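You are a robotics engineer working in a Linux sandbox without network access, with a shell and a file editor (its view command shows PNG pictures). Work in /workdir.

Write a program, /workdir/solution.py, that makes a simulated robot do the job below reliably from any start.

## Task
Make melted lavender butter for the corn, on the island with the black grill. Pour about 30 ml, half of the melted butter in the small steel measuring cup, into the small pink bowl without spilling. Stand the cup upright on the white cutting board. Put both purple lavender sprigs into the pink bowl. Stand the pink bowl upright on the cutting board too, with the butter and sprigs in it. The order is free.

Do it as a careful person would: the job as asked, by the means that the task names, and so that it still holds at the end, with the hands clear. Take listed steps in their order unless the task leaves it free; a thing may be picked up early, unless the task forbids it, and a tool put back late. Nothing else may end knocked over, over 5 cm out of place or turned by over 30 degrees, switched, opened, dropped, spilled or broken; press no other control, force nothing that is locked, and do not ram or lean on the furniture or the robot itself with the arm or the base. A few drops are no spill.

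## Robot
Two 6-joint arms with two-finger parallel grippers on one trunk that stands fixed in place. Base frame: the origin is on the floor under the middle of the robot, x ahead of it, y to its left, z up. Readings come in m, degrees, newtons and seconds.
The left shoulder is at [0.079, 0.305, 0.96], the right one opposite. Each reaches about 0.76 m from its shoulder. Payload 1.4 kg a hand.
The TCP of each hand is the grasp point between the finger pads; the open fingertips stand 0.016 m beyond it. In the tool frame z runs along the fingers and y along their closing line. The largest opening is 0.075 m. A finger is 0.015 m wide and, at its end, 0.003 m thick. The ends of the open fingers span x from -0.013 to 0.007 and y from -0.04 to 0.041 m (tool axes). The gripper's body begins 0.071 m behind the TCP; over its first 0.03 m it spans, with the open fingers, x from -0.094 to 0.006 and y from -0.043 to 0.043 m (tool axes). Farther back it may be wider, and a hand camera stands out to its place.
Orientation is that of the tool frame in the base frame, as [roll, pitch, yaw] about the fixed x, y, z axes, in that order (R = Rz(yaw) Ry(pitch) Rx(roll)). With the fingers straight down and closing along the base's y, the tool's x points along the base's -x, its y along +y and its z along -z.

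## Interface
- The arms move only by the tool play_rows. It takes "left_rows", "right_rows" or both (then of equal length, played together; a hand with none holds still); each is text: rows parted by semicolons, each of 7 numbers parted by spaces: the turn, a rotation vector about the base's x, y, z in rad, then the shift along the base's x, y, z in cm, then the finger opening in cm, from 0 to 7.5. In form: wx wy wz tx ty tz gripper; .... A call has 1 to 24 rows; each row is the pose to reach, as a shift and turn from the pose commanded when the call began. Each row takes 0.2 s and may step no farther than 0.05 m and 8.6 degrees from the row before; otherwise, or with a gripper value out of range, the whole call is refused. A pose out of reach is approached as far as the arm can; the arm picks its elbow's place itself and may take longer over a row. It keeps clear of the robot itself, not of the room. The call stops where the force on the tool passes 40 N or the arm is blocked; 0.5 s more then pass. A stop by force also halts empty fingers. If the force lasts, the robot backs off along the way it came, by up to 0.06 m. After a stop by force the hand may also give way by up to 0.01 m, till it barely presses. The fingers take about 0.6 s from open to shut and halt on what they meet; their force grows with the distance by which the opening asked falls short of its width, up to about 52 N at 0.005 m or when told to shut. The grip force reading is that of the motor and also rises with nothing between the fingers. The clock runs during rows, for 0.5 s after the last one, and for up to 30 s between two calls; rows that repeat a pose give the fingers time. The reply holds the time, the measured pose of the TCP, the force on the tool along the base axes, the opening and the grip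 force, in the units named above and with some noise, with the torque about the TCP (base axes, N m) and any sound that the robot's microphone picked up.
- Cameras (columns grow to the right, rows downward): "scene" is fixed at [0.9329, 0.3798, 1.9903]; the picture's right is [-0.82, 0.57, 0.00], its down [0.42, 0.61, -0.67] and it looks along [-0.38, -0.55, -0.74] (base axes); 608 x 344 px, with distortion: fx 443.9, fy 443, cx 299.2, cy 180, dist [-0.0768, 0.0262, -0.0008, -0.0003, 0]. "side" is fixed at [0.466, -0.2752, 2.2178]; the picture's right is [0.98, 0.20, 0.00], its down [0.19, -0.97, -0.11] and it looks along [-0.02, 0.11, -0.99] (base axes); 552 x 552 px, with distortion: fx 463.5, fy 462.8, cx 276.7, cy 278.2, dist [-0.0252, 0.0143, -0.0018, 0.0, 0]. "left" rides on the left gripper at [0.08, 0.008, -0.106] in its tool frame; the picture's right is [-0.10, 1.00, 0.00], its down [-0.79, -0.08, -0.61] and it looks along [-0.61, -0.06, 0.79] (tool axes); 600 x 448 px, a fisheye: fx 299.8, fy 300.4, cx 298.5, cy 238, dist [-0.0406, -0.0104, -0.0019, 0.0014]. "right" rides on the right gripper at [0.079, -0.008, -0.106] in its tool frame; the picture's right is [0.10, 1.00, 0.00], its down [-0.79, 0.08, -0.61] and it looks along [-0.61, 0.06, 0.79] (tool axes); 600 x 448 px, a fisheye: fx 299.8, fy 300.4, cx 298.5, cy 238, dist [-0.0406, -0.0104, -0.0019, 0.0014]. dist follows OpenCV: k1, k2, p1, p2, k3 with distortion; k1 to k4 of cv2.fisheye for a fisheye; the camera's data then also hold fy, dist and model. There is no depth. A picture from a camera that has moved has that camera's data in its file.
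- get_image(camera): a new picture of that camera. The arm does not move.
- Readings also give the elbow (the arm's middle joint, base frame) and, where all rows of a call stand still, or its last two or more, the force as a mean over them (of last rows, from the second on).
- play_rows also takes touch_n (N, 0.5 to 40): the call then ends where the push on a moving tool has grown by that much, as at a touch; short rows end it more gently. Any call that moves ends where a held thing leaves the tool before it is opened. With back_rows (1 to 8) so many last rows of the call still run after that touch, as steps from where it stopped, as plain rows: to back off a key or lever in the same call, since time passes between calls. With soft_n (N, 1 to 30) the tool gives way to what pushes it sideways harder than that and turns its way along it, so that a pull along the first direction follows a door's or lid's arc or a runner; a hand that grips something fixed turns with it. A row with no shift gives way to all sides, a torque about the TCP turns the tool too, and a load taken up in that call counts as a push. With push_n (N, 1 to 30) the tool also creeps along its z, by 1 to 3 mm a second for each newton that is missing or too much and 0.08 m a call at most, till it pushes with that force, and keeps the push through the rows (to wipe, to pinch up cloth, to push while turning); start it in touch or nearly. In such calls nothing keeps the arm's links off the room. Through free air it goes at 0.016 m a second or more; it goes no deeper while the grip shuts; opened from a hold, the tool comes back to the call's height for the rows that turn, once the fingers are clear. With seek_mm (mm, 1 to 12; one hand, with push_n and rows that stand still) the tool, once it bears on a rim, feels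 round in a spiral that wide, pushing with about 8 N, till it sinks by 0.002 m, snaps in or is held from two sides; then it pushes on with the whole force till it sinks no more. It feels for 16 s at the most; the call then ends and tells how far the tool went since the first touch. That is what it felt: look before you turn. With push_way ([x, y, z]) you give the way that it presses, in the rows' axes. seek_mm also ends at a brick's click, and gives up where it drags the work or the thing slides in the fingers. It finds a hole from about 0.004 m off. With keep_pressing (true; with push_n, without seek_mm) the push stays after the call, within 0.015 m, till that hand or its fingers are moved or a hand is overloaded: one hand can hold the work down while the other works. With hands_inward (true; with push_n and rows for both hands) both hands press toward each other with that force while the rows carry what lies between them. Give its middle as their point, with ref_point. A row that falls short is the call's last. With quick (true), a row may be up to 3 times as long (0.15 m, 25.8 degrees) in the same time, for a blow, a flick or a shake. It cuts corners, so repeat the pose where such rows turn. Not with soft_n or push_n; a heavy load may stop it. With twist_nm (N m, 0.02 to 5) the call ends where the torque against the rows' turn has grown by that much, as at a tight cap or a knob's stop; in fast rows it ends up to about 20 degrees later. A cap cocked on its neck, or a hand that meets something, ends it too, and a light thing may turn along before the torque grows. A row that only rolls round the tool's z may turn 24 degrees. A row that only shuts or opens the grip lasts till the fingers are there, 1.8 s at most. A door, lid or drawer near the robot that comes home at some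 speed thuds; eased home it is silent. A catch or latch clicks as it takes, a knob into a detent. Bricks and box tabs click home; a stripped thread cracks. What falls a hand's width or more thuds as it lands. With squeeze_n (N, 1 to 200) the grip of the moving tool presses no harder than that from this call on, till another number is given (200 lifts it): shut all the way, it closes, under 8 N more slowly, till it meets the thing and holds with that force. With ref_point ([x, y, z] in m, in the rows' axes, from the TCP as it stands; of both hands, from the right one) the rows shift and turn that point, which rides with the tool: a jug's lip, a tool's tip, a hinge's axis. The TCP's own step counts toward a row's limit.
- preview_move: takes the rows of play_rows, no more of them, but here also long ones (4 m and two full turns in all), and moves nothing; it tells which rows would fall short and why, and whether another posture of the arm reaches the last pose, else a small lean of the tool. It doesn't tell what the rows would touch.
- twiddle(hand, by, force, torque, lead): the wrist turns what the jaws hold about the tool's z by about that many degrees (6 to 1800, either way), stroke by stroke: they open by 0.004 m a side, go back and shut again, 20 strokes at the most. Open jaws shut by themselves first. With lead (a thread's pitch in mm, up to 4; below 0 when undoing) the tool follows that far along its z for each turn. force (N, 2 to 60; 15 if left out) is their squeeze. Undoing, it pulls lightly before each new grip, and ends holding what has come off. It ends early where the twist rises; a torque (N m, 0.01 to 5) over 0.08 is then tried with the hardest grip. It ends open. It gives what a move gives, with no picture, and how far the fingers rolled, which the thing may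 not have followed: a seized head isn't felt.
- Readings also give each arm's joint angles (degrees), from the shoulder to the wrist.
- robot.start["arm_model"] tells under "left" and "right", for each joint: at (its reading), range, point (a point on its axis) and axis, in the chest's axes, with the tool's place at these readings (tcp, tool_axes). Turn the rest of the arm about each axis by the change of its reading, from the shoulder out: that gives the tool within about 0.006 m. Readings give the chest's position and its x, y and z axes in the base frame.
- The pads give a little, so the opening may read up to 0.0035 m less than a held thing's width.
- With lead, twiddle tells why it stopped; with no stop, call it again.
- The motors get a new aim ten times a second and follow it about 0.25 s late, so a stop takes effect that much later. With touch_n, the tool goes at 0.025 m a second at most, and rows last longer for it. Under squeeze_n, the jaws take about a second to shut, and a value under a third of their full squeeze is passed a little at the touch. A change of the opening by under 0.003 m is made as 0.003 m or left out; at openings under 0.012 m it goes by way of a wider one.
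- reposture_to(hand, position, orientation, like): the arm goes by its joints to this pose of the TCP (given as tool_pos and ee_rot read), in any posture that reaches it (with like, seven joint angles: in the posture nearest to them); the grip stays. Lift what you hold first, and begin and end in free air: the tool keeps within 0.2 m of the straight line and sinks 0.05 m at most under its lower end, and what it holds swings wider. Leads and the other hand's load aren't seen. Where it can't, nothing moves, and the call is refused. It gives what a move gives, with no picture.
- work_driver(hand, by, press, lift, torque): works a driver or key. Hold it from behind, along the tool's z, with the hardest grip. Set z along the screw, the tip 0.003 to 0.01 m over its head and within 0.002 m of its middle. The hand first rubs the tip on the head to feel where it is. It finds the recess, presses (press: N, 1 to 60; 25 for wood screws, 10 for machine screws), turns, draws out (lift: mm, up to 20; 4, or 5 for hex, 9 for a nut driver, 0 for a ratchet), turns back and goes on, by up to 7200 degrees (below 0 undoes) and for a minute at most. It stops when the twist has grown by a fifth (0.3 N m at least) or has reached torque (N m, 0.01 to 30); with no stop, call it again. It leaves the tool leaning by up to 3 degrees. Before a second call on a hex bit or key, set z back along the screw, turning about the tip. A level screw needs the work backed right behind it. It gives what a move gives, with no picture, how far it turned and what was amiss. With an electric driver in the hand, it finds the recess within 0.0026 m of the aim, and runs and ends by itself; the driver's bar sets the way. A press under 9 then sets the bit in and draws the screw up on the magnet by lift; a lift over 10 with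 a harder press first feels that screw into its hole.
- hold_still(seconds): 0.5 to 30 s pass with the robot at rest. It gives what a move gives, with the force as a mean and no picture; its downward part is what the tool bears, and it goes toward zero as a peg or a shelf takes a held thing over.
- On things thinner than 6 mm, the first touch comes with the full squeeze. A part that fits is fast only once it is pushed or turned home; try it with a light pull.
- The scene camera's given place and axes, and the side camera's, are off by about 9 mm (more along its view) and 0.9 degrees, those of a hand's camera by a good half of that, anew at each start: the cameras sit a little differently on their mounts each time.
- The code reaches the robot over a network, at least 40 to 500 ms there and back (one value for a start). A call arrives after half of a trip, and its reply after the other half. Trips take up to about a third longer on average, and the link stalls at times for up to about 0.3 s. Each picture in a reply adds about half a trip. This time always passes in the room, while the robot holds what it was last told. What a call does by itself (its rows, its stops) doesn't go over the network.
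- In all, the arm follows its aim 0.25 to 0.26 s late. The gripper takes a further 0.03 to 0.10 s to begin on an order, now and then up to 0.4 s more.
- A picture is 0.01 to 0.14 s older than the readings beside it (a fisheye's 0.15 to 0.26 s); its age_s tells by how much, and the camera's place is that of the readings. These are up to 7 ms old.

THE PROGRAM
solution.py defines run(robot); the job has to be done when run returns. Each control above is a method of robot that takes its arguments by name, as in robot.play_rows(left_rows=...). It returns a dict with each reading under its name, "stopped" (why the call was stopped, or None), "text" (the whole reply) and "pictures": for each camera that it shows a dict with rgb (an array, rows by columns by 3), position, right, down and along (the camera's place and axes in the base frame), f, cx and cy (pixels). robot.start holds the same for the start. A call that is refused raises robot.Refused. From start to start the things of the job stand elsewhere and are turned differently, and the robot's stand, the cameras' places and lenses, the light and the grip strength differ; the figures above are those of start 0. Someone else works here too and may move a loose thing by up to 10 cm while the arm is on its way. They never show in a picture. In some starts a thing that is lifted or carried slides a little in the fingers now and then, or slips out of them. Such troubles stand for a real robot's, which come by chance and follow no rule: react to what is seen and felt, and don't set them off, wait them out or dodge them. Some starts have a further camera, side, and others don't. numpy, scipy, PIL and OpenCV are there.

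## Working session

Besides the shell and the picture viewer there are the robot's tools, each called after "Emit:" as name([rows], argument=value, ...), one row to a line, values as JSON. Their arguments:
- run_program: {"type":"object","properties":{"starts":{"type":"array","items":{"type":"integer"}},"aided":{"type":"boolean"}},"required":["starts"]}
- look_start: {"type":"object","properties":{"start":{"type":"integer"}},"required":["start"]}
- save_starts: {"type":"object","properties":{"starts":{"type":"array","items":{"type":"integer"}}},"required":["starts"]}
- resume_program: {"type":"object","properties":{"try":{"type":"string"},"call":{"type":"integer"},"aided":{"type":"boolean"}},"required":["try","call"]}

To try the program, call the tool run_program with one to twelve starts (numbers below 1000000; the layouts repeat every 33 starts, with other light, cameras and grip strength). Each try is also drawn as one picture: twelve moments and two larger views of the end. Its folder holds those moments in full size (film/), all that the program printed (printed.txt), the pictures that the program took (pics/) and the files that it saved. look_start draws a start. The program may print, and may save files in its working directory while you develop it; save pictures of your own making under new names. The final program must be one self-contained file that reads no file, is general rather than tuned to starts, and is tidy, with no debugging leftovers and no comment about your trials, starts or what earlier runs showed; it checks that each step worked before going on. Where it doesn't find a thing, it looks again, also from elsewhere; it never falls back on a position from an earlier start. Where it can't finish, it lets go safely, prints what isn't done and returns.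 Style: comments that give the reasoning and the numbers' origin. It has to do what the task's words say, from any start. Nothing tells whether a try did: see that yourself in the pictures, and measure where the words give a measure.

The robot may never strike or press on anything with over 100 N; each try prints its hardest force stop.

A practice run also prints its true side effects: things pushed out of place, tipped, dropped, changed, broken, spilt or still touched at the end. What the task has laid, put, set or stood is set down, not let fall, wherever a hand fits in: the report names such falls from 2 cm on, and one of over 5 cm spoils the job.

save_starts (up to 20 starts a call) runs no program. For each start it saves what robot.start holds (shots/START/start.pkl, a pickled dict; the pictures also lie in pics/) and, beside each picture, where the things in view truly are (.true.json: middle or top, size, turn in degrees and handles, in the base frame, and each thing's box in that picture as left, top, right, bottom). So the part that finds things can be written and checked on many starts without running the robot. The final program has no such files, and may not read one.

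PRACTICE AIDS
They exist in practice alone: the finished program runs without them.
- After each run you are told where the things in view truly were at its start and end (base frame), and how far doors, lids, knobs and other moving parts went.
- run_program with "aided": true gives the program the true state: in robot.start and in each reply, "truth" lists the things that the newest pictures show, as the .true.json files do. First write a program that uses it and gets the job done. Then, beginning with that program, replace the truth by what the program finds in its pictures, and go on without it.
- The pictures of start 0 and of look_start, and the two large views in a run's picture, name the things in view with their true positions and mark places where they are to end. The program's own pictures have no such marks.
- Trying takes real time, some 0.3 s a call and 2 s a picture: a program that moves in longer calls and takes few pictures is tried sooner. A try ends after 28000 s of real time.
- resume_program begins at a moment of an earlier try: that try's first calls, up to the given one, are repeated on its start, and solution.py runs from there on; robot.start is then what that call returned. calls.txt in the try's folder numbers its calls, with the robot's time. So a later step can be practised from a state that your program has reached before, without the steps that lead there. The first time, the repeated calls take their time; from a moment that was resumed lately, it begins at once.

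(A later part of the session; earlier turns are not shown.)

```bash
cd /workdir; ls; ls src dev runs; cat runs/008_start5/printed.txt | cut -c1-300 | head -80
```

```text
dev
pics
runs
shots
solution.py
src
start0
dev:
__pycache__
base.py
coll.py
crop.py
errmodel.py
errmodel2.py
feas.py
kin0.py
lib.py
mont.py
posefit.py
table.py
table2.py
zoom.py

runs:
003_start2
004_start0
005_start0
006_start10
006_start12
006_start5
007_start1
008_start5

src:
p1_geometry.py
p2_world.py
p3_arm.py
p5_plans.py
-45 40 0 135 135
00hover t 7.0 w 0.0343 F [-1.1, -0.2, -0.2] cup [{'centre': [0.505, -0.408, 0.946], 'yaw': -83.0, 'tilt': 0, 'foot_top_z': [0.92, 0.972]}] []
False
[0.0004 0.     0.0019]
01down t 11.8 w 0.0343 F [-0.5, -0.9, 2.1] cup [{'centre': [0.505, -0.408, 0.946], 'yaw': -83.0, 'tilt': 0, 'foot_top_z': [0.92, 0.972]}] []
02shut t 13.5 w 0.0043 F [-0.1, -0.7, 2.0] cup [{'centre': [0.505, -0.411, 0.947], 'yaw': -88.0, 'tilt': 1, 'foot_top_z': [0.92, 0.974]}] []
[0.0015 0.0002 0.0024]
False
03lift t 17.8 w 0.0043 F [-2.6, -0.4, -3.2] cup [{'centre': [0.499, -0.41, 0.966], 'yaw': -88.0, 'tilt': 3, 'foot_top_z': [0.936, 0.995]}] []
False
04over t 31.7 w 0.0035 F [3.2, -1.0, 0.4] cup [{'centre': [0.555, -0.263, 1.036], 'yaw': -2.0, 'tilt': 27, 'foot_top_z': [0.971, 1.1]}] []
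False
   est tilt 37.66066938382364
140a t 37.1 w 0.0035 F [4.1, -0.5, 0.8] cup [{'centre': [0.552, -0.257, 1.039], 'yaw': 5.0, 'tilt': 41, 'foot_top_z': [0.961, 1.118]}] []
140b t 41.1 w 0.0035 F [3.7, -0.2, 1.2] cup [{'centre': [0.552, -0.257, 1.039], 'yaw': 5.0, 'tilt': 41, 'foot_top_z': [0.96, 1.118]}] []
False
   est tilt 42.67303867902057
145a t 44.8 w 0.0035 F [4.0, 0.5, 2.0] cup [{'centre': [0.55, -0.254, 1.04], 'yaw': 8.0, 'tilt': 46, 'foot_top_z': [0.957, 1.123]}] []
145b t 48.7 w 0.0035 F [3.5, 0.0, 0.1] cup [{'centre': [0.55, -0.254, 1.04], 'yaw': 8.0, 'tilt': 46, 'foot_top_z': [0.957, 1.123]}] []
False
   est tilt 47.41951383576265
150a t 52.4 w 0.0035 F [2.8, 1.6, 1.9] cup [{'centre': [0.548, -0.252, 1.041], 'yaw': 11.0, 'tilt': 51, 'foot_top_z': [0.955, 1.127]}] []
150b t 56.4 w 0.0035 F [2.7, 0.8, 1.3] cup [{'centre': [0.548, -0.252, 1.041], 'yaw': 11.0, 'tilt': 51, 'foot_top_z': [0.955, 1.127]}] []
False
   est tilt 52.96358901648431
155a t 60.0 w 0.0035 F [2.7, 1.0, 1.4] cup [{'centre': [0.546, -0.25, 1.043], 'yaw': 15.0, 'tilt': 57, 'foot_top_z': [0.954, 1.131]}] []
155b t 64.0 w 0.0035 F [2.9, 0.2, 0.4] cup [{'centre': [0.546, -0.25, 1.043], 'yaw': 15.0, 'tilt': 57, 'foot_top_z': [0.954, 1.131]}] []
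False
   est tilt 58.109447119051076
160a t 67.7 w 0.0035 F [3.0, 0.1, 0.6] cup [{'centre': [0.545, -0.248, 1.046], 'yaw': 20.0, 'tilt': 62, 'foot_top_z': [0.955, 1.136]}] []
160b t 71.6 w 0.0035 F [3.5, -0.4, 0.5] cup [{'centre': [0.545, -0.248, 1.046], 'yaw': 20.0, 'tilt': 62, 'foot_top_z': [0.955, 1.136]}] []
False
   est tilt 63.107848280577294
165a t 75.2 w 0.0035 F [2.8, -0.4, 0.1] cup [{'centre': [0.543, -0.246, 1.052], 'yaw': 24.0, 'tilt': 67, 'foot_top_z': [0.96, 1.143]}] []
165b t 79.1 w 0.0035 F [2.6, 0.3, 1.1] cup [{'centre': [0.543, -0.246, 1.051], 'yaw': 24.0, 'tilt': 67, 'foot_top_z': [0.96, 1.143]}] []
False
   est tilt 68.60869646205202
170a t 83.0 w 0.0031 F [3.3, -0.2, -0.5] cup [{'centre': [0.541, -0.242, 1.057], 'yaw': 30.0, 'tilt': 72, 'foot_top_z': [0.965, 1.15]}] []
170b t 86.9 w 0.0031 F [3.8, 1.2, -0.6] cup [{'centre': [0.541, -0.242, 1.057], 'yaw': 30.0, 'tilt': 72, 'foot_top_z': [0.965, 1.149]}] []
False
   est tilt 78.74061508928565
180a t 91.8 w 0.0031 F [1.6, 0.0, 0.5] cup [{'centre': [0.535, -0.234, 1.068], 'yaw': 43.0, 'tilt': 83, 'foot_top_z': [0.977, 1.159]}] []
180b t 95.9 w 0.0031 F [0.4, -0.9, 0.1] cup [{'centre': [0.534, -0.235, 1.068], 'yaw': 42.0, 'tilt': 83, 'foot_top_z': [0.978, 1.159]}] []
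False
   est tilt 89.18971395110975
190a t 100.7 w 0.0031 F [-0.2, -0.3, 0.9] cup [{'centre': [0.527, -0.227, 1.079], 'yaw': 55.0, 'tilt': 93, 'foot_top_z': [0.99, 1.168]}] []
190b t 104.6 w 0.0031 F [1.8, -1.2, 0.8] cup [{'centre': [0.527, -0.227, 1.079], 'yaw': 55.0, 'tilt': 93, 'foot_top_z': [0.989, 1.168]}] []
False
   est tilt 24.961937135535685
125a t 121.9 w 0.0031 F [-4.5, 0.5, -3.9] cup [{'centre': [0.555, -0.258, 1.047], 'yaw': 0.0, 'tilt': 29, 'foot_top_z': [0.979, 1.114]}] []
125b t 125.8 w 0.0031 F [-3.9, -0.6, -3.5] cup [{'centre': [0.555, -0.258, 1.047], 'yaw': -1.0, 'tilt': 30, 'foot_top_z': [0.979, 1.114]}] []
False
20above t 138.4 w 0.0031 F [-8.2, 2.3, -3.6] cup [{'centre': [0.661, -0.411, 0.975], 'yaw': -66.0, 'tilt': 7, 'foot_top_z': [0.938, 1.011]}] []
stopped in row 3 (right hand): the force on the tool changed by as much as was asked; the commanded pose now lies on the row's line, as far along as the tool got
21set t 140.0 w 0.0031 F [-6.1, 0.8, -3.1] cup [{'centre': [0.659, -0.411, 0.974], 'yaw': -66.0, 'tilt': 7, 'foot_top_z': [0.938, 1.01]}] []
[ 0.6359 -0.3671  0.9489]
22open t 141.8 w 0.0343 F [3.7, -1.2, 1.5] cup [{'centre': [0.653, -0.41, 0.95], 'yaw': -77.0, 'tilt': 0, 'foot_top_z': [0.924, 0.976]}] []
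Traceback (most recent call last):
  File "solution.py", line 33, in run
    arm.slide(shift(z=0.05)@arm.pose); snap(arm,'23up',['right','scene'])
    ~~~~~~~~~^^^^^^^^^^^^^^^^^^^^^^^^
  File "/workdir/src/p3_arm.py", line 186, in slide
    return self.follow(self.solve(blend(self.pose, goal, np.linspace(0, 1, 12))), pace, **options)
           ~~~~~~~~~~~^^^^^^^^^^^^^^^^^^^^^^^^^^^^^^^^^^^^^^^^^^^^^^^^^^^^^^^^^^^^^^^^^^^^^^^^^^^^
  File "/workdir/src/p3_arm.py", line 159, in follow
    raise Trouble("a way leads out of the arm's reach")
lib.Trouble: a way leads out of the arm's reach
```

```bash
cd /workdir; cat src/p1_geometry.py src/p2_world.py
```

```text
import cv2
import numpy as np
from scipy.ndimage import map_coordinates
from scipy.optimize import least_squares
from scipy.spatial.transform import Rotation

# ---------------------------------------------------------------------------------------------
# Sizes of the things (m). They say what to look for; all places come from the pictures.
# ---------------------------------------------------------------------------------------------
TOP = 0.92                      # height of the island's worktop
BOARD_TOP = TOP + 0.004
BOARD_HALF = (0.15, 0.255)      # half the board's width and length
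CUP_HEIGHT = 0.052
CUP_INSIDE = 0.036              # inner radius at the rim; the rolled bead stands out to 0.039
CUP_OUTSIDE = 0.039
HANDLE_END = 0.126              # from the cup's axis; the handle is flat, at the rim's height
BOWL_HEIGHT = 0.074
BOWL_RADIUS = 0.0728
# (radius, height) of the middle of the bowl's wall, which is about 5 mm thick.
BOWL_WALL = np.array([(0.0, 0.004), (0.030, 0.004), (0.042, 0.014), (0.055, 0.029),
                      (0.063, 0.045), (0.0675, 0.060), (0.0705, 0.072)])
BOWL_SLOPE = 15                 # degrees by which the wall leans out under the rim
SPRIG_LENGTH = 0.114
GRILL_HALF = (0.24, 0.186)
GRILL_TOP = TOP + 0.136
FOOD_TOP = TOP + 0.19           # corn and chicken on the grill


class Trouble(Exception):
    """A step could not be done, or did not work."""


# ---------------------------------------------------------------------------------------------
# Poses are 4 x 4 matrices and angles are degrees. Nearly all functions also take whole arrays
# of them, so that the planner can weigh thousands of ways at once.
# ---------------------------------------------------------------------------------------------
def turn(axis, degrees):
    """The turn about the x, y or z axis."""
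    angle = np.radians(degrees)
    i, j = {"x": (1, 2), "y": (2, 0), "z": (0, 1)}[axis]
    pose = np.tile(np.eye(4), np.shape(angle) + (1, 1))
    pose[..., i, i] = pose[..., j, j] = np.cos(angle)
    pose[..., j, i] = np.sin(angle)
    pose[..., i, j] = -np.sin(angle)
    return pose


def shift(x=0.0, y=0.0, z=0.0):
    vector = np.stack(np.broadcast_arrays(x, y, z), -1)
    pose = np.tile(np.eye(4), vector.shape[:-1] + (1, 1))
    pose[..., :3, 3] = vector
    return pose


def make_pose(rotation, position):
    pose = np.eye(4)
    pose[:3, :3], pose[:3, 3] = rotation, position
    return pose


def small_pose(values):
    """A pose from a shift (m) and a rotation vector (degrees)."""
    return make_pose(Rotation.from_rotvec(np.radians(values[3:6])).as_matrix(), values[:3])


def inverse(pose):
    return np.linalg.inv(pose)


def apply(pose, points):
    """The points (n x 3), as each of the poses places them."""
    return np.asarray(points) @ np.swapaxes(pose[..., :3, :3], -1, -2) + pose[..., None, :3, 3]


def angle_between(a, b):
    """The angle of the turn that leads from pose a to pose b."""
    trace = (a[..., :3, :3] * b[..., :3, :3]).sum((-1, -2))
    return np.degrees(np.arccos(np.clip((trace - 1) / 2, -1, 1)))


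def blend(a, b, shares):
    """Poses on the straight way from a to b."""
    shares = np.asarray(shares, float)[:, None]
    whole = Rotation.from_matrix(b[:3, :3] @ a[:3, :3].T).as_rotvec()
    poses = shift(*(a[:3, 3] + shares * (b[:3, 3] - a[:3, 3])).T)
    poses[:, :3, :3] = Rotation.from_rotvec(shares * whole).as_matrix() @ a[:3, :3]
    return poses


def heading(vector):
    return np.degrees(np.arctan2(vector[..., 1], vector[..., 0]))


def direction(degrees):
    return np.stack([np.cos(np.radians(degrees)), np.sin(np.radians(degrees))], -1)


def wrap(degrees):
    return (degrees + 180) % 360 - 180


def length(vector):
    return np.linalg.norm(vector, axis=-1)


def grid(*values):
    """All combinations of the values, as one flat array for each."""
    return [v.ravel() for v in np.meshgrid(*values, indexing="ij")]


def ring(radius, height, count):
    return np.c_[radius * direction(np.arange(count) * 360 / count), np.full(count, height)]


# ---------------------------------------------------------------------------------------------
# The arm. Link lengths and ranges are those of robot.start["arm_model"], without its third
# joint, which is fixed. side is 1 for the right arm and -1 for the left, its mirror image.
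# ---------------------------------------------------------------------------------------------
LOWEST = np.array([-148, -88, 2, -88, 2, -118.0])
HIGHEST = np.array([173, 118, 175, 88, 178, 118.0])
UPPER_ARM = 0.264
FOREARM = (0.245, 0.06)
WRIST_LINK = 0.074
TCP_FROM_WRIST = np.array([0.044, 0.0, 0.1663])     # in the tool's axes
FINGERS_DOWN = np.diag([-1.0, 1.0, -1.0, 1.0])
FINGERTIP = 0.016                                   # beyond the TCP


def shoulder(side):
    return np.array([0.06, -0.3 * side, 0.96])


def arm_frames(side, q):
    """The frames of elbow, wrist and tool at the joint angles q."""
    q = np.moveaxis(np.asarray(q, float), -1, 0)
    elbow = (shift(*shoulder(side)) @ turn("z", side * q[0]) @ shift(0.02) @ turn("y", q[1])
             @ shift(z=UPPER_ARM) @ turn("y", q[2] - 90))
    wrist = elbow @ shift(FOREARM[0], 0, FOREARM[1]) @ turn("y", q[3] - 90) @ shift(z=-WRIST_LINK)
    tool = (wrist @ turn("x", side * (90 - q[4])) @ turn("z", -side * q[5]) @ FINGERS_DOWN
            @ shift(*TCP_FROM_WRIST))
    return elbow, wrist, tool


def tool_pose(side, q):
    return arm_frames(side, q)[2]


def joint_angles(side, pose):
    """The joint angles (elbow up) for a pose of the tool; nan where it is out of reach."""
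    # The last two axes meet in the wrist point, which lies in the arm's upright plane.
    wrist = pose[..., :3, 3] - pose[..., :3, :3] @ TCP_FROM_WRIST - shoulder(side)
    swing = heading(wrist)
    rest = turn("z", -swing) @ pose @ FINGERS_DOWN
    pitch = np.arctan2(rest[..., 0, 2], rest[..., 2, 2])
    lean = np.arcsin(np.clip(rest[..., 1, 2], -1, 1))
    roll = np.arctan2(rest[..., 1, 0], rest[..., 1, 1])
    out = length(wrist[..., :2]) - 0.02 + WRIST_LINK * np.sin(pitch)
    up = wrist[..., 2] + WRIST_LINK * np.cos(pitch)
    span, forearm = np.hypot(out, up), np.hypot(*FOREARM)
    with np.errstate(invalid="ignore"):
        at_shoulder = np.arccos((UPPER_ARM**2 + span**2 - forearm**2) / (2 * UPPER_ARM * span))
        at_elbow = np.arccos((UPPER_ARM**2 + forearm**2 - span**2) / (2 * UPPER_ARM * forearm))
    second = np.degrees(np.arctan2(out, up) - at_shoulder)
    third = 180 - np.degrees(at_elbow - np.arctan2(FOREARM[1], FOREARM[0]))
    return np.stack([side * swing, second, third, np.degrees(pitch) + 180 - second - third,
                     90 + side * np.degrees(lean), -side * np.degrees(roll)], -1)


def hand_balls(opening):
    """Balls (x, y, z, radius in the tool's axes) that wrap the fingers, gripper and camera."""
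    # A finger is a triangular plate that widens towards -x and thickens outward.
    finger = ((0.014, 0.002, (0.004, -0.006)), (0.0, 0.003, (0.003, -0.008, -0.018)),
              (-0.02, 0.006, (0.0, -0.017, -0.034)), (-0.045, 0.013, (-0.007, -0.03, -0.05)),
              (-0.068, 0.013, (-0.007, -0.035, -0.06, -0.085)))
    balls = [(x, sign * (opening / 2 + r), z, r)
             for z, r, xs in finger for x in xs for sign in (-1, 1)]
    balls += [(x, y, -0.085, 0.015) for x in (-0.009, -0.044, -0.079) for y in (-0.028, 0, 0.028)]
    balls += [(-0.044, 0, z, 0.032) for z in (-0.115, -0.14, -0.166)]
    balls += [(x, 0, -0.118, 0.008) for x in (0.005, 0.03, 0.055)] + [(0.085, 0, -0.118, 0.022)]
    return np.array(balls)


TIP_BALLS = 10      # so many of the first hand balls make the fingertips, which do the touching


def arm_balls(side, q, opening):
    """Centres and radii of the balls that wrap hand, wrist and forearm at joint angles q."""
    elbow, wrist, tool = arm_frames(side, q)
    hand = hand_balls(opening)
    centres = np.concatenate([
        apply(tool, hand[:, :3]),
        apply(wrist, [(0.06, 0, 0), (0.04, 0, 0.04), (0, 0, WRIST_LINK)]),
        apply(elbow, [(0.17, 0, 0.055), (0.09, 0, 0.05)])], -2)
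    return centres, np.r_[hand[:, 3], 0.045, 0.035, 0.045, 0.04, 0.04]


# Balls that wrap the things that are carried, in their own frames: the origin is under the
# middle of a vessel, with x along the cup's handle, or in the middle of a sprig, with x along it.
CUP_BALLS = np.r_[np.c_[ring(0.030, 0.006, 10), np.full(10, 0.006)],
                  np.c_[ring(0.033, 0.026, 10), np.full(10, 0.005)],
                  np.c_[ring(0.036, 0.049, 14), np.full(14, 0.004)],
                  [(x, y, 0.05, 0.004) for x in (0.06, 0.08, 0.1, 0.122) for y in (-0.006, 0.006)]]
BOWL_BALLS = np.concatenate([np.c_[ring(r, z, 18), np.full(18, 0.004)] for r, z in BOWL_WALL[1:]])
SPRIG_BALLS = np.array([(x, 0, 0, 0.004) for x in np.linspace(-0.053, 0.053, 7)])


# ---------------------------------------------------------------------------------------------
# What stands on the island, and how far points are from it.
# ---------------------------------------------------------------------------------------------
def _solid(sideways, above):
    """The distance to an upright solid, from those to its side and its top."""
    return (np.hypot(np.maximum(sideways, 0), np.maximum(above, 0))
            + np.minimum(np.maximum(sideways, above), 0))


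def from_post(points, centre, radius, top):
    return _solid(length(points[..., :2] - centre) - radius, points[..., 2] - top)


def from_block(points, centre, yaw, half, corner, top):
    along, across = direction(yaw), direction(yaw + 90)
    offset = points[..., :2] - centre
    outline = _solid(np.abs(offset @ along) - half[0] + corner,
                     np.abs(offset @ across) - half[1] + corner) - corner
    return _solid(outline, points[..., 2] - top)


def from_line(points, a, b):
    a, b = np.asarray(a), np.asarray(b)
    share = np.clip((points - a) @ (b - a) / ((b - a) @ (b - a)), 0, 1)
    return length(points - a - share[..., None] * (b - a))


def from_wall(points, pose, profile):
    """The distance to the wall of an upright vessel with that (radius, height) profile."""
    section = np.stack([length(points[..., :2] - pose[:2, 3]), points[..., 2] - pose[2, 3]], -1)
    return np.min([from_line(section, a, b) for a, b in zip(profile, profile[1:])], 0)


class World:
    """Where the things were last seen."""

    def __init__(self):
        self.cup = self.bowl = None     # poses
        self.board = self.grill = None  # x, y, yaw
        self.posts = []                 # other tall things: x, y, radius, top
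        self.parked = np.zeros((0, 4))  # balls round the idle arm

    def distance(self, points, without=()):
        """From each point to the nearest thing, leaving out those that are named."""
        found = [np.ones(points.shape[:-1])]
        if "top" not in without:
            found.append(points[..., 2] - BOARD_TOP)
        if self.grill is not None:
            place = (self.grill[:2], self.grill[2])
            found.append(from_block(points, *place, GRILL_HALF, 0.07, GRILL_TOP))
            found.append(from_block(points, *place, (0.16, 0.15), 0.03, FOOD_TOP))
        if self.bowl is not None and "bowl" not in without:
            found.append(from_wall(points, self.bowl, BOWL_WALL) - 0.0025)
        if self.cup is not None and "cup" not in without:
            # The butter counts as solid: no finger is to dip into it.
            wall = [(0.0, 0.02), (0.037, 0.02), (0.037, 0.0), (0.037, CUP_HEIGHT - 0.002)]
            found.append(from_wall(points, self.cup, np.array(wall)) - 0.002)
        if self.cup is not None and "handle" not in without:
            ends = apply(self.cup, [(0.046, 0, 0.046), (HANDLE_END - 0.006, 0, 0.046)])
            found.append(from_line(points, *ends) - 0.009)
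        found += [from_post(points, post[:2], *post[2:]) for post in self.posts]
        found += [length(points - ball[:3]) - ball[3] for ball in self.parked]
        return np.min(found, 0)

    def board_margin(self, points):
        """How far inside the board's outline the points lie."""
        offset = points[..., :2] - self.board[:2]
        return np.minimum(BOARD_HALF[0] - np.abs(offset @ direction(self.board[2])),
                          BOARD_HALF[1] - np.abs(offset @ direction(self.board[2] + 90)))
```

```bash
cd /workdir; cat src/p3_arm.py src/p5_plans.py; cat solution.py; cat dev/lib.py
```

```text
# ---------------------------------------------------------------------------------------------
# Moving one arm. Poses and joint angles here are the true ones, as far as they are known:
# the readings plus the joint offsets that the survey finds.
# ---------------------------------------------------------------------------------------------
SAFE = 0.010                # the gap that ways keep: the soft joints trail by up to 7 mm
FREE = (0.040, 7.5)         # the longest step and turn of one row (0.2 s) with nothing to spill
STEADY = (0.018, 4.0)       # ... with a vessel, whose butter should not slosh
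CREEP = (0.005, 2.0)        # ... for the last centimetres
OPEN = 0.075


class Load:
    """A held thing: its pose in the tool's frame and the balls that wrap it."""

    def __init__(self, pose, balls):
        self.pose, self.balls = pose, balls


class Arm:
    def __init__(self, robot, name, world):
        self.robot, self.name, self.world = robot, name, world
        self.side = 1 if name == "right" else -1
        self.offsets = np.zeros(6)
        self.random = np.random.default_rng(0)
        self.note(robot.start)
        self.aim = self.read_pose       # the pose last commanded, from which rows count
        self.opening = min(self.width, OPEN)
        self.load = None

    def note(self, reply):
        angles = Rotation.from_euler("xyz", reply[self.name + "_ee_rot"], degrees=True)
        self.read_pose = make_pose(angles.as_matrix(), reply[self.name + "_tool_pos"])
        self.read_q = np.delete(reply[self.name + "_joint angles"], 2)
        self.width = reply[self.name + "_width"]
        self.reply = reply

    @property
    def q(self):
        return self.read_q + self.offsets

    @property
    def pose(self):
        return tool_pose(self.side, self.q)

    def solve(self, poses):
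        return joint_angles(self.side, poses)

    # -- what is in reach and clear ----------------------------------------------------------
    def reach_left(self, q):
        """Degrees to the nearest end of a joint's range; the elbow is not to stretch out."""
        read = q - self.offsets
        left = np.minimum(read - LOWEST, HIGHEST - read).min(-1)
        return np.nan_to_num(np.minimum(left, (q[..., 2] - 18) / 2), nan=-90)

    def room(self, q, opening=None, load=None, tips_touch=(), load_touches=()):
        """The least gap (m) between the arm, with its load, and anything else, at each q.

        A degree left in a joint's range counts as 4 mm, about what it moves the tool.
        """
        opening = self.opening if opening is None else opening
        room = np.array(0.004 * self.reach_left(q))
        some = room > 0
        if not some.any():
            return room
        centres, radii = arm_balls(self.side, q[some], opening)
        tips = self.world.distance(centres[:, :TIP_BALLS], tips_touch) - radii[:TIP_BALLS]
        rest = self.world.distance(centres[:, TIP_BALLS:]) - radii[TIP_BALLS:]
        # The hand also has to stay off the arm's own column and the beam that bears it.
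        own = (length(centres[:, :-2, :2] - shoulder(self.side)[:2]) - radii[:-2]).min(1) - 0.09
        gaps = [room[some], tips.min(1) + 0.004, rest.min(1), own]
        if load is not None:
            held = load.pose if load.pose.ndim == 2 else load.pose[some]
            points = apply(tool_pose(self.side, q[some]) @ held, load.balls[:, :3])
            gaps.append((self.world.distance(points, load_touches) - load.balls[:, 3]).min(1))
        room[some] = np.min(gaps, 0)
        return room

    def find_way(self, start, goal, to_q, spread, weights, load_touches=()):
        """A clear path of joint angles between two states, which to_q turns into joint angles.

        It is straight if that is clear, else the shortest by one or two of some random points.
        """
        def room(states):
            return self.room(to_q(states), load=self.load, load_touches=load_touches)

        ends = room(np.array([start, goal]))
        shares = np.linspace(0, 1, 13)

        def clear(a, b, gap_a, gap_b):
            # Near an end that is itself close to something, that closeness is allowed.
            legs = a[..., None, :] + shares[:, None] * (b - a)[..., None, :]
            needed = np.minimum(gap_a + 0.04 * shares, gap_b + 0.04 * (1 - shares)) - 0.003
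            return (room(legs) >= np.minimum(needed, 1.5 * SAFE)).all(-1)

        def confirmed(*points):
            states = np.concatenate([np.linspace(a, b, 40) for a, b in zip(points, points[1:])])
            return to_q(states) if room(states).min() >= min(ends.min() - 0.004, SAFE) else None

        if clear(start, goal, *ends) and (path := confirmed(start, goal)) is not None:
            return path
        for scale in (1, 1, 2, 2, 3, 4):
            vias = (start + self.random.uniform(-0.1, 1.1, (400, 1)) * (goal - start)
                    + self.random.normal(0, scale, (400, 6)) * spread)
            vias = vias[room(vias) > 1.5 * SAFE]
            first, last = vias[clear(start, vias, ends[0], 1)], vias[clear(vias, goal, 1, ends[1])]
            pairs = [(a, b) for a in first[:60] for b in last[:60]]
            pairs.sort(key=lambda p: length(np.diff([start, *p, goal], axis=0) * weights).sum())
            for a, b in pairs[:150]:
                if clear(a, b, 1, 1) and (path := confirmed(start, a, b, goal)) is not None:
                    return path
        raise Trouble("no clear way for the arm")

    def way_to(self, goal):
        # The weights say how far each joint moves the hand.
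        return self.find_way(self.q, goal, lambda q: q, np.array([6, 7, 10, 10, 10, 10]),
                             np.array([1, 1, 0.8, 0.5, 0.4, 0.25]))

    def way_with_vessel(self, goal):
        """A way that brings the held vessel to a pose, tilted no more than at its two ends."""
        def state(pose):
            """x, y, z, the turn about the upright and the tilt as a rotation vector."""
            axis = np.cross([0, 0, 1], pose[:3, 2])
            tilt = axis / max(length(axis), 1e-9) * np.arccos(np.clip(pose[2, 2], -1, 1))
            yaw = heading(Rotation.from_rotvec(-tilt).apply(pose[:3, 0]))
            return np.r_[pose[:3, 3], yaw, np.degrees(tilt[:2])]

        def to_q(states):
            tilts = np.radians(states[..., 4:]).reshape(-1, 2)
            tilts = Rotation.from_rotvec(np.c_[tilts, np.zeros(len(tilts))]).as_matrix()
            poses = shift(states[..., 0], states[..., 1], states[..., 2]) @ turn("z", states[..., 3])
            poses[..., :3, :3] = tilts.reshape(poses.shape[:-2] + (3, 3)) @ poses[..., :3, :3]
            return self.solve(poses @ inverse(self.load.pose))

        start, end = state(self.pose @ self.load.pose), state(goal)
        # Turn the way round that the wrist's roll allows: it is what mostly makes this turn.
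        roll = self.solve(goal @ inverse(self.load.pose))[5] - self.q[5]
        end[3] = start[3] - self.side * roll + wrap(end[3] - start[3] + self.side * roll)
        return self.find_way(start, end, to_q, np.array([0.025, 0.025, 0.02, 12, 0, 0]),
                             np.array([1, 1, 2, 0.001, 0, 0]))

    # -- moving ------------------------------------------------------------------------------
    def play(self, poses, **options):
        """Plays rows that lead through these poses (as read); tells whether it was stopped."""
        rows = [[*Rotation.from_matrix(pose[:3, :3] @ self.aim[:3, :3].T).as_rotvec(),
                 *100 * (pose[:3, 3] - self.aim[:3, 3]), 100 * self.opening] for pose in poses]
        text = "; ".join(" ".join(f"{value:.4f}" for value in row) for row in rows)
        reply = self.robot.play_rows(**{self.name + "_rows": text}, **options)
        self.note(reply)
        stopped = reply["stopped"] or any("out of reach" in key for key in reply)
        self.aim = self.read_pose if stopped else poses[-1]
        return stopped

    def follow(self, path, pace=FREE, **options):
        """Goes along a path of joint angles, easing in and out; tells whether it was stopped."""
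        path = np.asarray(path) - self.offsets
        if not np.isfinite(path).all():
            raise Trouble("a way leads out of the arm's reach")
        # The command lies a little off the reading: fade that out instead of jumping.
        lead = np.nan_to_num(self.solve(self.aim) - path[0])
        path = path + np.linspace(1, 0, len(path))[:, None] * lead
        poses = tool_pose(self.side, path)
        poses[0] = self.aim
        steps = np.maximum(length(np.diff(poses[:, :3, 3], axis=0)) / pace[0],
                           angle_between(poses[:-1], poses[1:]) / pace[1])
        done = np.r_[0, np.cumsum(steps + 1e-6)]
        # A call has 24 rows at the most, and easing takes up to a third of them.
        calls = int(np.ceil(done[-1] / 16))
        for begin in np.arange(calls) * done[-1] / calls:
            count = int(np.ceil(1.45 * done[-1] / calls))
            speeds = np.minimum(np.sin(np.pi * (np.arange(count) + 0.5) / count), 0.6)
            marks = begin + np.cumsum(speeds) / speeds.sum() * done[-1] / calls
            rows = np.stack([np.interp(marks, done, joint) for joint in path.T], -1)
            if stopped := self.play(tool_pose(self.side, rows), **options):
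                return stopped
        return False

    def go(self, goal):
        """Goes to the joint angles goal through free air."""
        if self.follow(self.way_to(goal)):
            raise Trouble("the arm was stopped on its way")

    def slide(self, goal, pace=CREEP, **options):
        """Moves the tool straight to a pose; tells whether it was stopped."""
        return self.follow(self.solve(blend(self.pose, goal, np.linspace(0, 1, 12))), pace, **options)

    def settle(self, goal, within=0.002):
        """Friction holds the joints short of their aim: aims past the pose till it is reached."""
        for _ in range(4):
            now = self.pose
            if length(goal[:3, 3] - now[:3, 3]) < within:
                return
            aim = self.aim.copy()
            aim[:3, 3] += np.clip(0.7 * (goal[:3, 3] - now[:3, 3]), -0.01, 0.01)
            if self.play(blend(self.aim, aim, [0.5, 1])):
                return

    def grip(self, opening, **options):
        self.opening = opening
        self.play([self.aim] * 3, **options)

    def wait(self, seconds):
        self.note(self.robot.hold_still(seconds=seconds))


# ---------------------------------------------------------------------------------------------
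# Choosing grasps. Cup and bowl are both wider than the gripper opens, so each is pinched by its
# wall, with one finger inside, well above the butter. The pads then bear the weight's torque by
# pressure, not by friction, and the grasp is free to go round the rim to where the arm reaches.
# ---------------------------------------------------------------------------------------------
STRADDLE = 0.034        # the opening with which the fingers go down on both sides of a wall
SHUT = 0.004            # about what they stand open on it
HOVER = 0.045           # from above the rim to the grasp
AMPLE = 0.028           # more room than this makes a plan no better
TILTS = np.array([25, 45, 58, 70])      # a pour is checked at these tilts of the cup


def wall_grasps(radius, height, slope, around, pitch, facing):
    """Poses of the tool that pinch a vessel's wall, in the vessel's frame.

    around: where on the rim; pitch: the turn about the closing line, which is free;
    facing: 0 or 180, the side on which the camera is.
    """
    return (turn("z", around) @ shift(radius, 0, height) @ turn("y", slope)
            @ turn("z", facing + 90) @ turn("y", -pitch) @ FINGERS_DOWN)


def hover_over(grasp, vessel, slope, height=HOVER):
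    """The pose from which the fingers come down along the wall."""
    outward = grasp[..., :2, 3] - vessel[:2, 3]
    outward = outward / length(outward)[..., None] * height * np.tan(np.radians(slope))
    return shift(outward[..., 0], outward[..., 1], height) @ grasp


def pouring_pose(bowl, spout, towards, tilt):
    """The cup's pose when it pours over the point spout of its rim, towards a heading.

    The lip stays over the bowl's middle, as low as the cup's foot allows over the bowl's rim.
    """
    over_rim = np.interp(tilt, [0, 25, 45, 60], [0.07, 0.048, 0.028, 0.018])
    return (shift(bowl[0, 3], bowl[1, 3], bowl[2, 3] + BOWL_HEIGHT + over_rim) @ turn("z", towards)
            @ turn("y", tilt) @ shift(-CUP_INSIDE, 0, -CUP_HEIGHT) @ turn("z", -spout))


def best_pours(arm, held, bowl):
    """The ways to pour with the cup so held (its pose in the tool's frame), the best first."""
    pinch = heading(inverse(held)[:2, 3])
    spout, towards = grid(np.arange(-180, 180, 15), np.arange(-180, 180, 15))
    # The butter must run neither over the fingers nor along the handle.
    some = (np.abs(wrap(spout - pinch)) >= 95) & (np.abs(spout) >= 75)
    spout, towards = spout[some], towards[some]
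    q = arm.solve(pouring_pose(bowl, spout[:, None], towards[:, None], TILTS) @ inverse(held))
    some = arm.reach_left(q).min(1) > 2
    spout, towards, q = spout[some], towards[some], q[some]
    room = arm.room(q, SHUT, Load(held, CUP_BALLS), load_touches=("bowl",)).min(1, initial=1)
    foot = apply(pouring_pose(bowl, spout[:, None], 0, TILTS), CUP_BALLS[-8:, :3])
    room = np.minimum(room, from_wall(foot, bowl, BOWL_WALL).min((1, 2), initial=1) - 0.007)
    score = np.minimum(room, AMPLE) + 0.00004 * np.abs(wrap(spout - pinch))
    order = np.argsort(-score)
    return spout[order], towards[order], room[order]


def best_places(arm, held, balls, radius, avoid=None):
    """Poses on the board at which a vessel so held can be stood, the best first."""
    world = arm.world
    across, along, yaw = grid(np.arange(-0.12, 0.121, 0.015), np.arange(-0.21, 0.211, 0.035),
                              np.arange(-180, 180, 15))
    places = (shift(*world.board[:2], BOARD_TOP) @ turn("z", world.board[2]) @ shift(across, along)
              @ turn("z", yaw))
    inside = world.board_margin(places[:, :3, 3]) - radius
    q = arm.solve(shift(z=np.array([0.0, 0.03]))[None] @ (places @ inverse(held))[:, None])
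    some = (inside > 0.015) & (arm.reach_left(q).min(1) > 2)
    places, inside, q = places[some], inside[some], q[some]
    room = np.minimum(arm.room(q, SHUT, Load(held, balls), load_touches=("top",)).min(1, initial=1),
                      arm.room(q[:, 0], STRADDLE))
    score = np.minimum(room, AMPLE) + 0.4 * np.minimum(inside, 0.04)
    order = np.argsort(-score)
    return places[order], room[order], inside[order]
import sys; sys.path.insert(0,'/workdir/dev')
from lib import *
def run(robot):
    w=world_of(robot.start['truth']); arm=Arm(robot,'right',w); arm.offsets=np.array([0.5,-0.3,0.7,-0.4,0.9,-0.4])
    cup=w.cup
    around,pitch,facing=grid(np.arange(-180,180,15),[40],[0,180])
    G=wall_grasps(0.037,CUP_HEIGHT-0.006,0,around,pitch,facing); T=cup@G
    q=arm.solve(np.stack([T,hover_over(T,cup,0)],1))
    room=arm.room(q,STRADDLE,tips_touch=('cup',)).min(1)
    ks=np.where(room>0.008)[0]; w.cup=None; res=[]
    for k in ks:
        held=inverse(G[k]); sp,tw,r=best_pours(arm,held,w.bowl)
        if not len(r) or r[0]<0.008: continue
        pl,r2,ins=best_places(arm,held,CUP_BALLS,0.039)
        if len(r2): res.append((min(room[k],r[0],r2[0])+0.01*r[0],k,sp[0],tw[0],pl[0]))
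    res.sort(key=lambda r:-r[0]); _,k,sp,tw,place=res[0]; w.cup=cup
    print(around[k],pitch[k],facing[k],sp,tw)
    arm.opening=STRADDLE; arm.go(q[k,1]); arm.settle(hover_over(T[k],cup,0)); snap(arm,'00hover')
    print(arm.slide(T[k])); arm.settle(T[k]); print((arm.pose-T[k])[:3,3]); snap(arm,'01down')
    arm.grip(0); snap(arm,'02shut'); print((arm.pose-T[k])[:3,3])
    held=inverse(arm.pose)@cup; arm.load=Load(held,CUP_BALLS); w.cup=None
    print(arm.slide(shift(z=0.03)@arm.pose)); arm.wait(0.5); snap(arm,'03lift')
    print(arm.follow(arm.way_with_vessel(pouring_pose(w.bowl,sp,tw,25)),STEADY)); arm.wait(0.5); snap(arm,'04over',['right','side'])
    last=25
    for tilt in (40,45,50,55,60,65,70,80,90,25):
        P=pouring_pose(w.bowl,sp,tw,np.linspace(last,tilt,12))@inverse(held); last=tilt
        print(arm.follow(arm.solve(P),(0.005,1.5))); arm.wait(0.5)
        print('   est tilt',np.degrees(np.arccos((arm.pose@held)[2,2])))
        snap(arm,f'1{tilt}a',['right']); arm.wait(3); snap(arm,f'1{tilt}b',['right','side','scene'])
    print(arm.follow(arm.way_with_vessel(shift(z=0.025)@place),STEADY)); snap(arm,'20above')
    print(arm.slide(shift(z=-0.01)@place@inverse(held),touch_n=6)); snap(arm,'21set'); print((arm.pose@held)[:3,3])
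    arm.grip(STRADDLE); arm.load=None; snap(arm,'22open')
    arm.slide(shift(z=0.05)@arm.pose); snap(arm,'23up',['right','scene'])
import glob,os,sys,json,pickle,time
ROOT='/workdir'
for _f in sorted(glob.glob(ROOT+'/src/p*.py')):
    exec(compile(open(_f).read(),_f,'exec'))
np.set_printoptions(precision=4,suppress=True,linewidth=170)
def truth_of(s):
    th={}
    for f in glob.glob(f'{ROOT}/shots/{s}/pics/*.true.json'):
        for t in json.load(open(f))['things']: th[(t['name'],tuple(t.get('centre',t.get('top'))))]=t
    return list(th.values())
def world_of(truth):
    g=lambda n:[t for t in truth if t['name']==n]
    w=World(); B=np.array(g('cutting board')[0].get('top',g('cutting board')[0].get('centre')))[:2]
    w.board=np.r_[B,-0.5]; w.grill=np.r_[B+[-0.174,0.53],0]
    w.posts=[np.r_[B+[-0.191,-0.207],0.03,1.045],np.r_[B+[-0.1,-0.34],0.055,1.045]]
    c=g('measuring cup')[0]; w.cup=shift(*c['centre'][:2],c['foot_top_z'][0])@turn('z',c['yaw'])@shift(-0.0435)
    b=g('small bowl')[0]; w.bowl=shift(*b['centre'][:2],b['foot_top_z'][0])
    w.sprigs=[shift(*t['centre'])@turn('z',t['yaw']) for t in g('lavender sprig')]
    return w
def snap(arm,name,cams=None):
    out={'q':arm.read_q,'T':arm.read_pose,'width':arm.width,'hand':arm.name,'offsets':arm.offsets,'load':None if arm.load is None else arm.load.pose}
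    for c in cams or [arm.name]:
        r=arm.robot.get_image(camera=c); out[c]=r['pictures'][c]
        if r.get('truth'): out.setdefault('truth',[]).extend(r['truth'])
        cv2.imwrite(f'my_{name}_{c}.png',out[c]['rgb'][...,::-1])
    pickle.dump(out,open(f'my_{name}.pkl','wb'))
    cup=[t for t in out.get('truth',[]) if t['name']=='measuring cup']
    print(name,'t',arm.reply['t'],'w',arm.width,'F',arm.reply[arm.name+'_ft_force'],'cup',[{k:v for k,v in c.items() if k not in('name','size','handles')} for c in cup[:1]],[ (k,v) for k,v in arm.reply.items() if 'sound' in k or 'hear' in k])
    return out
```

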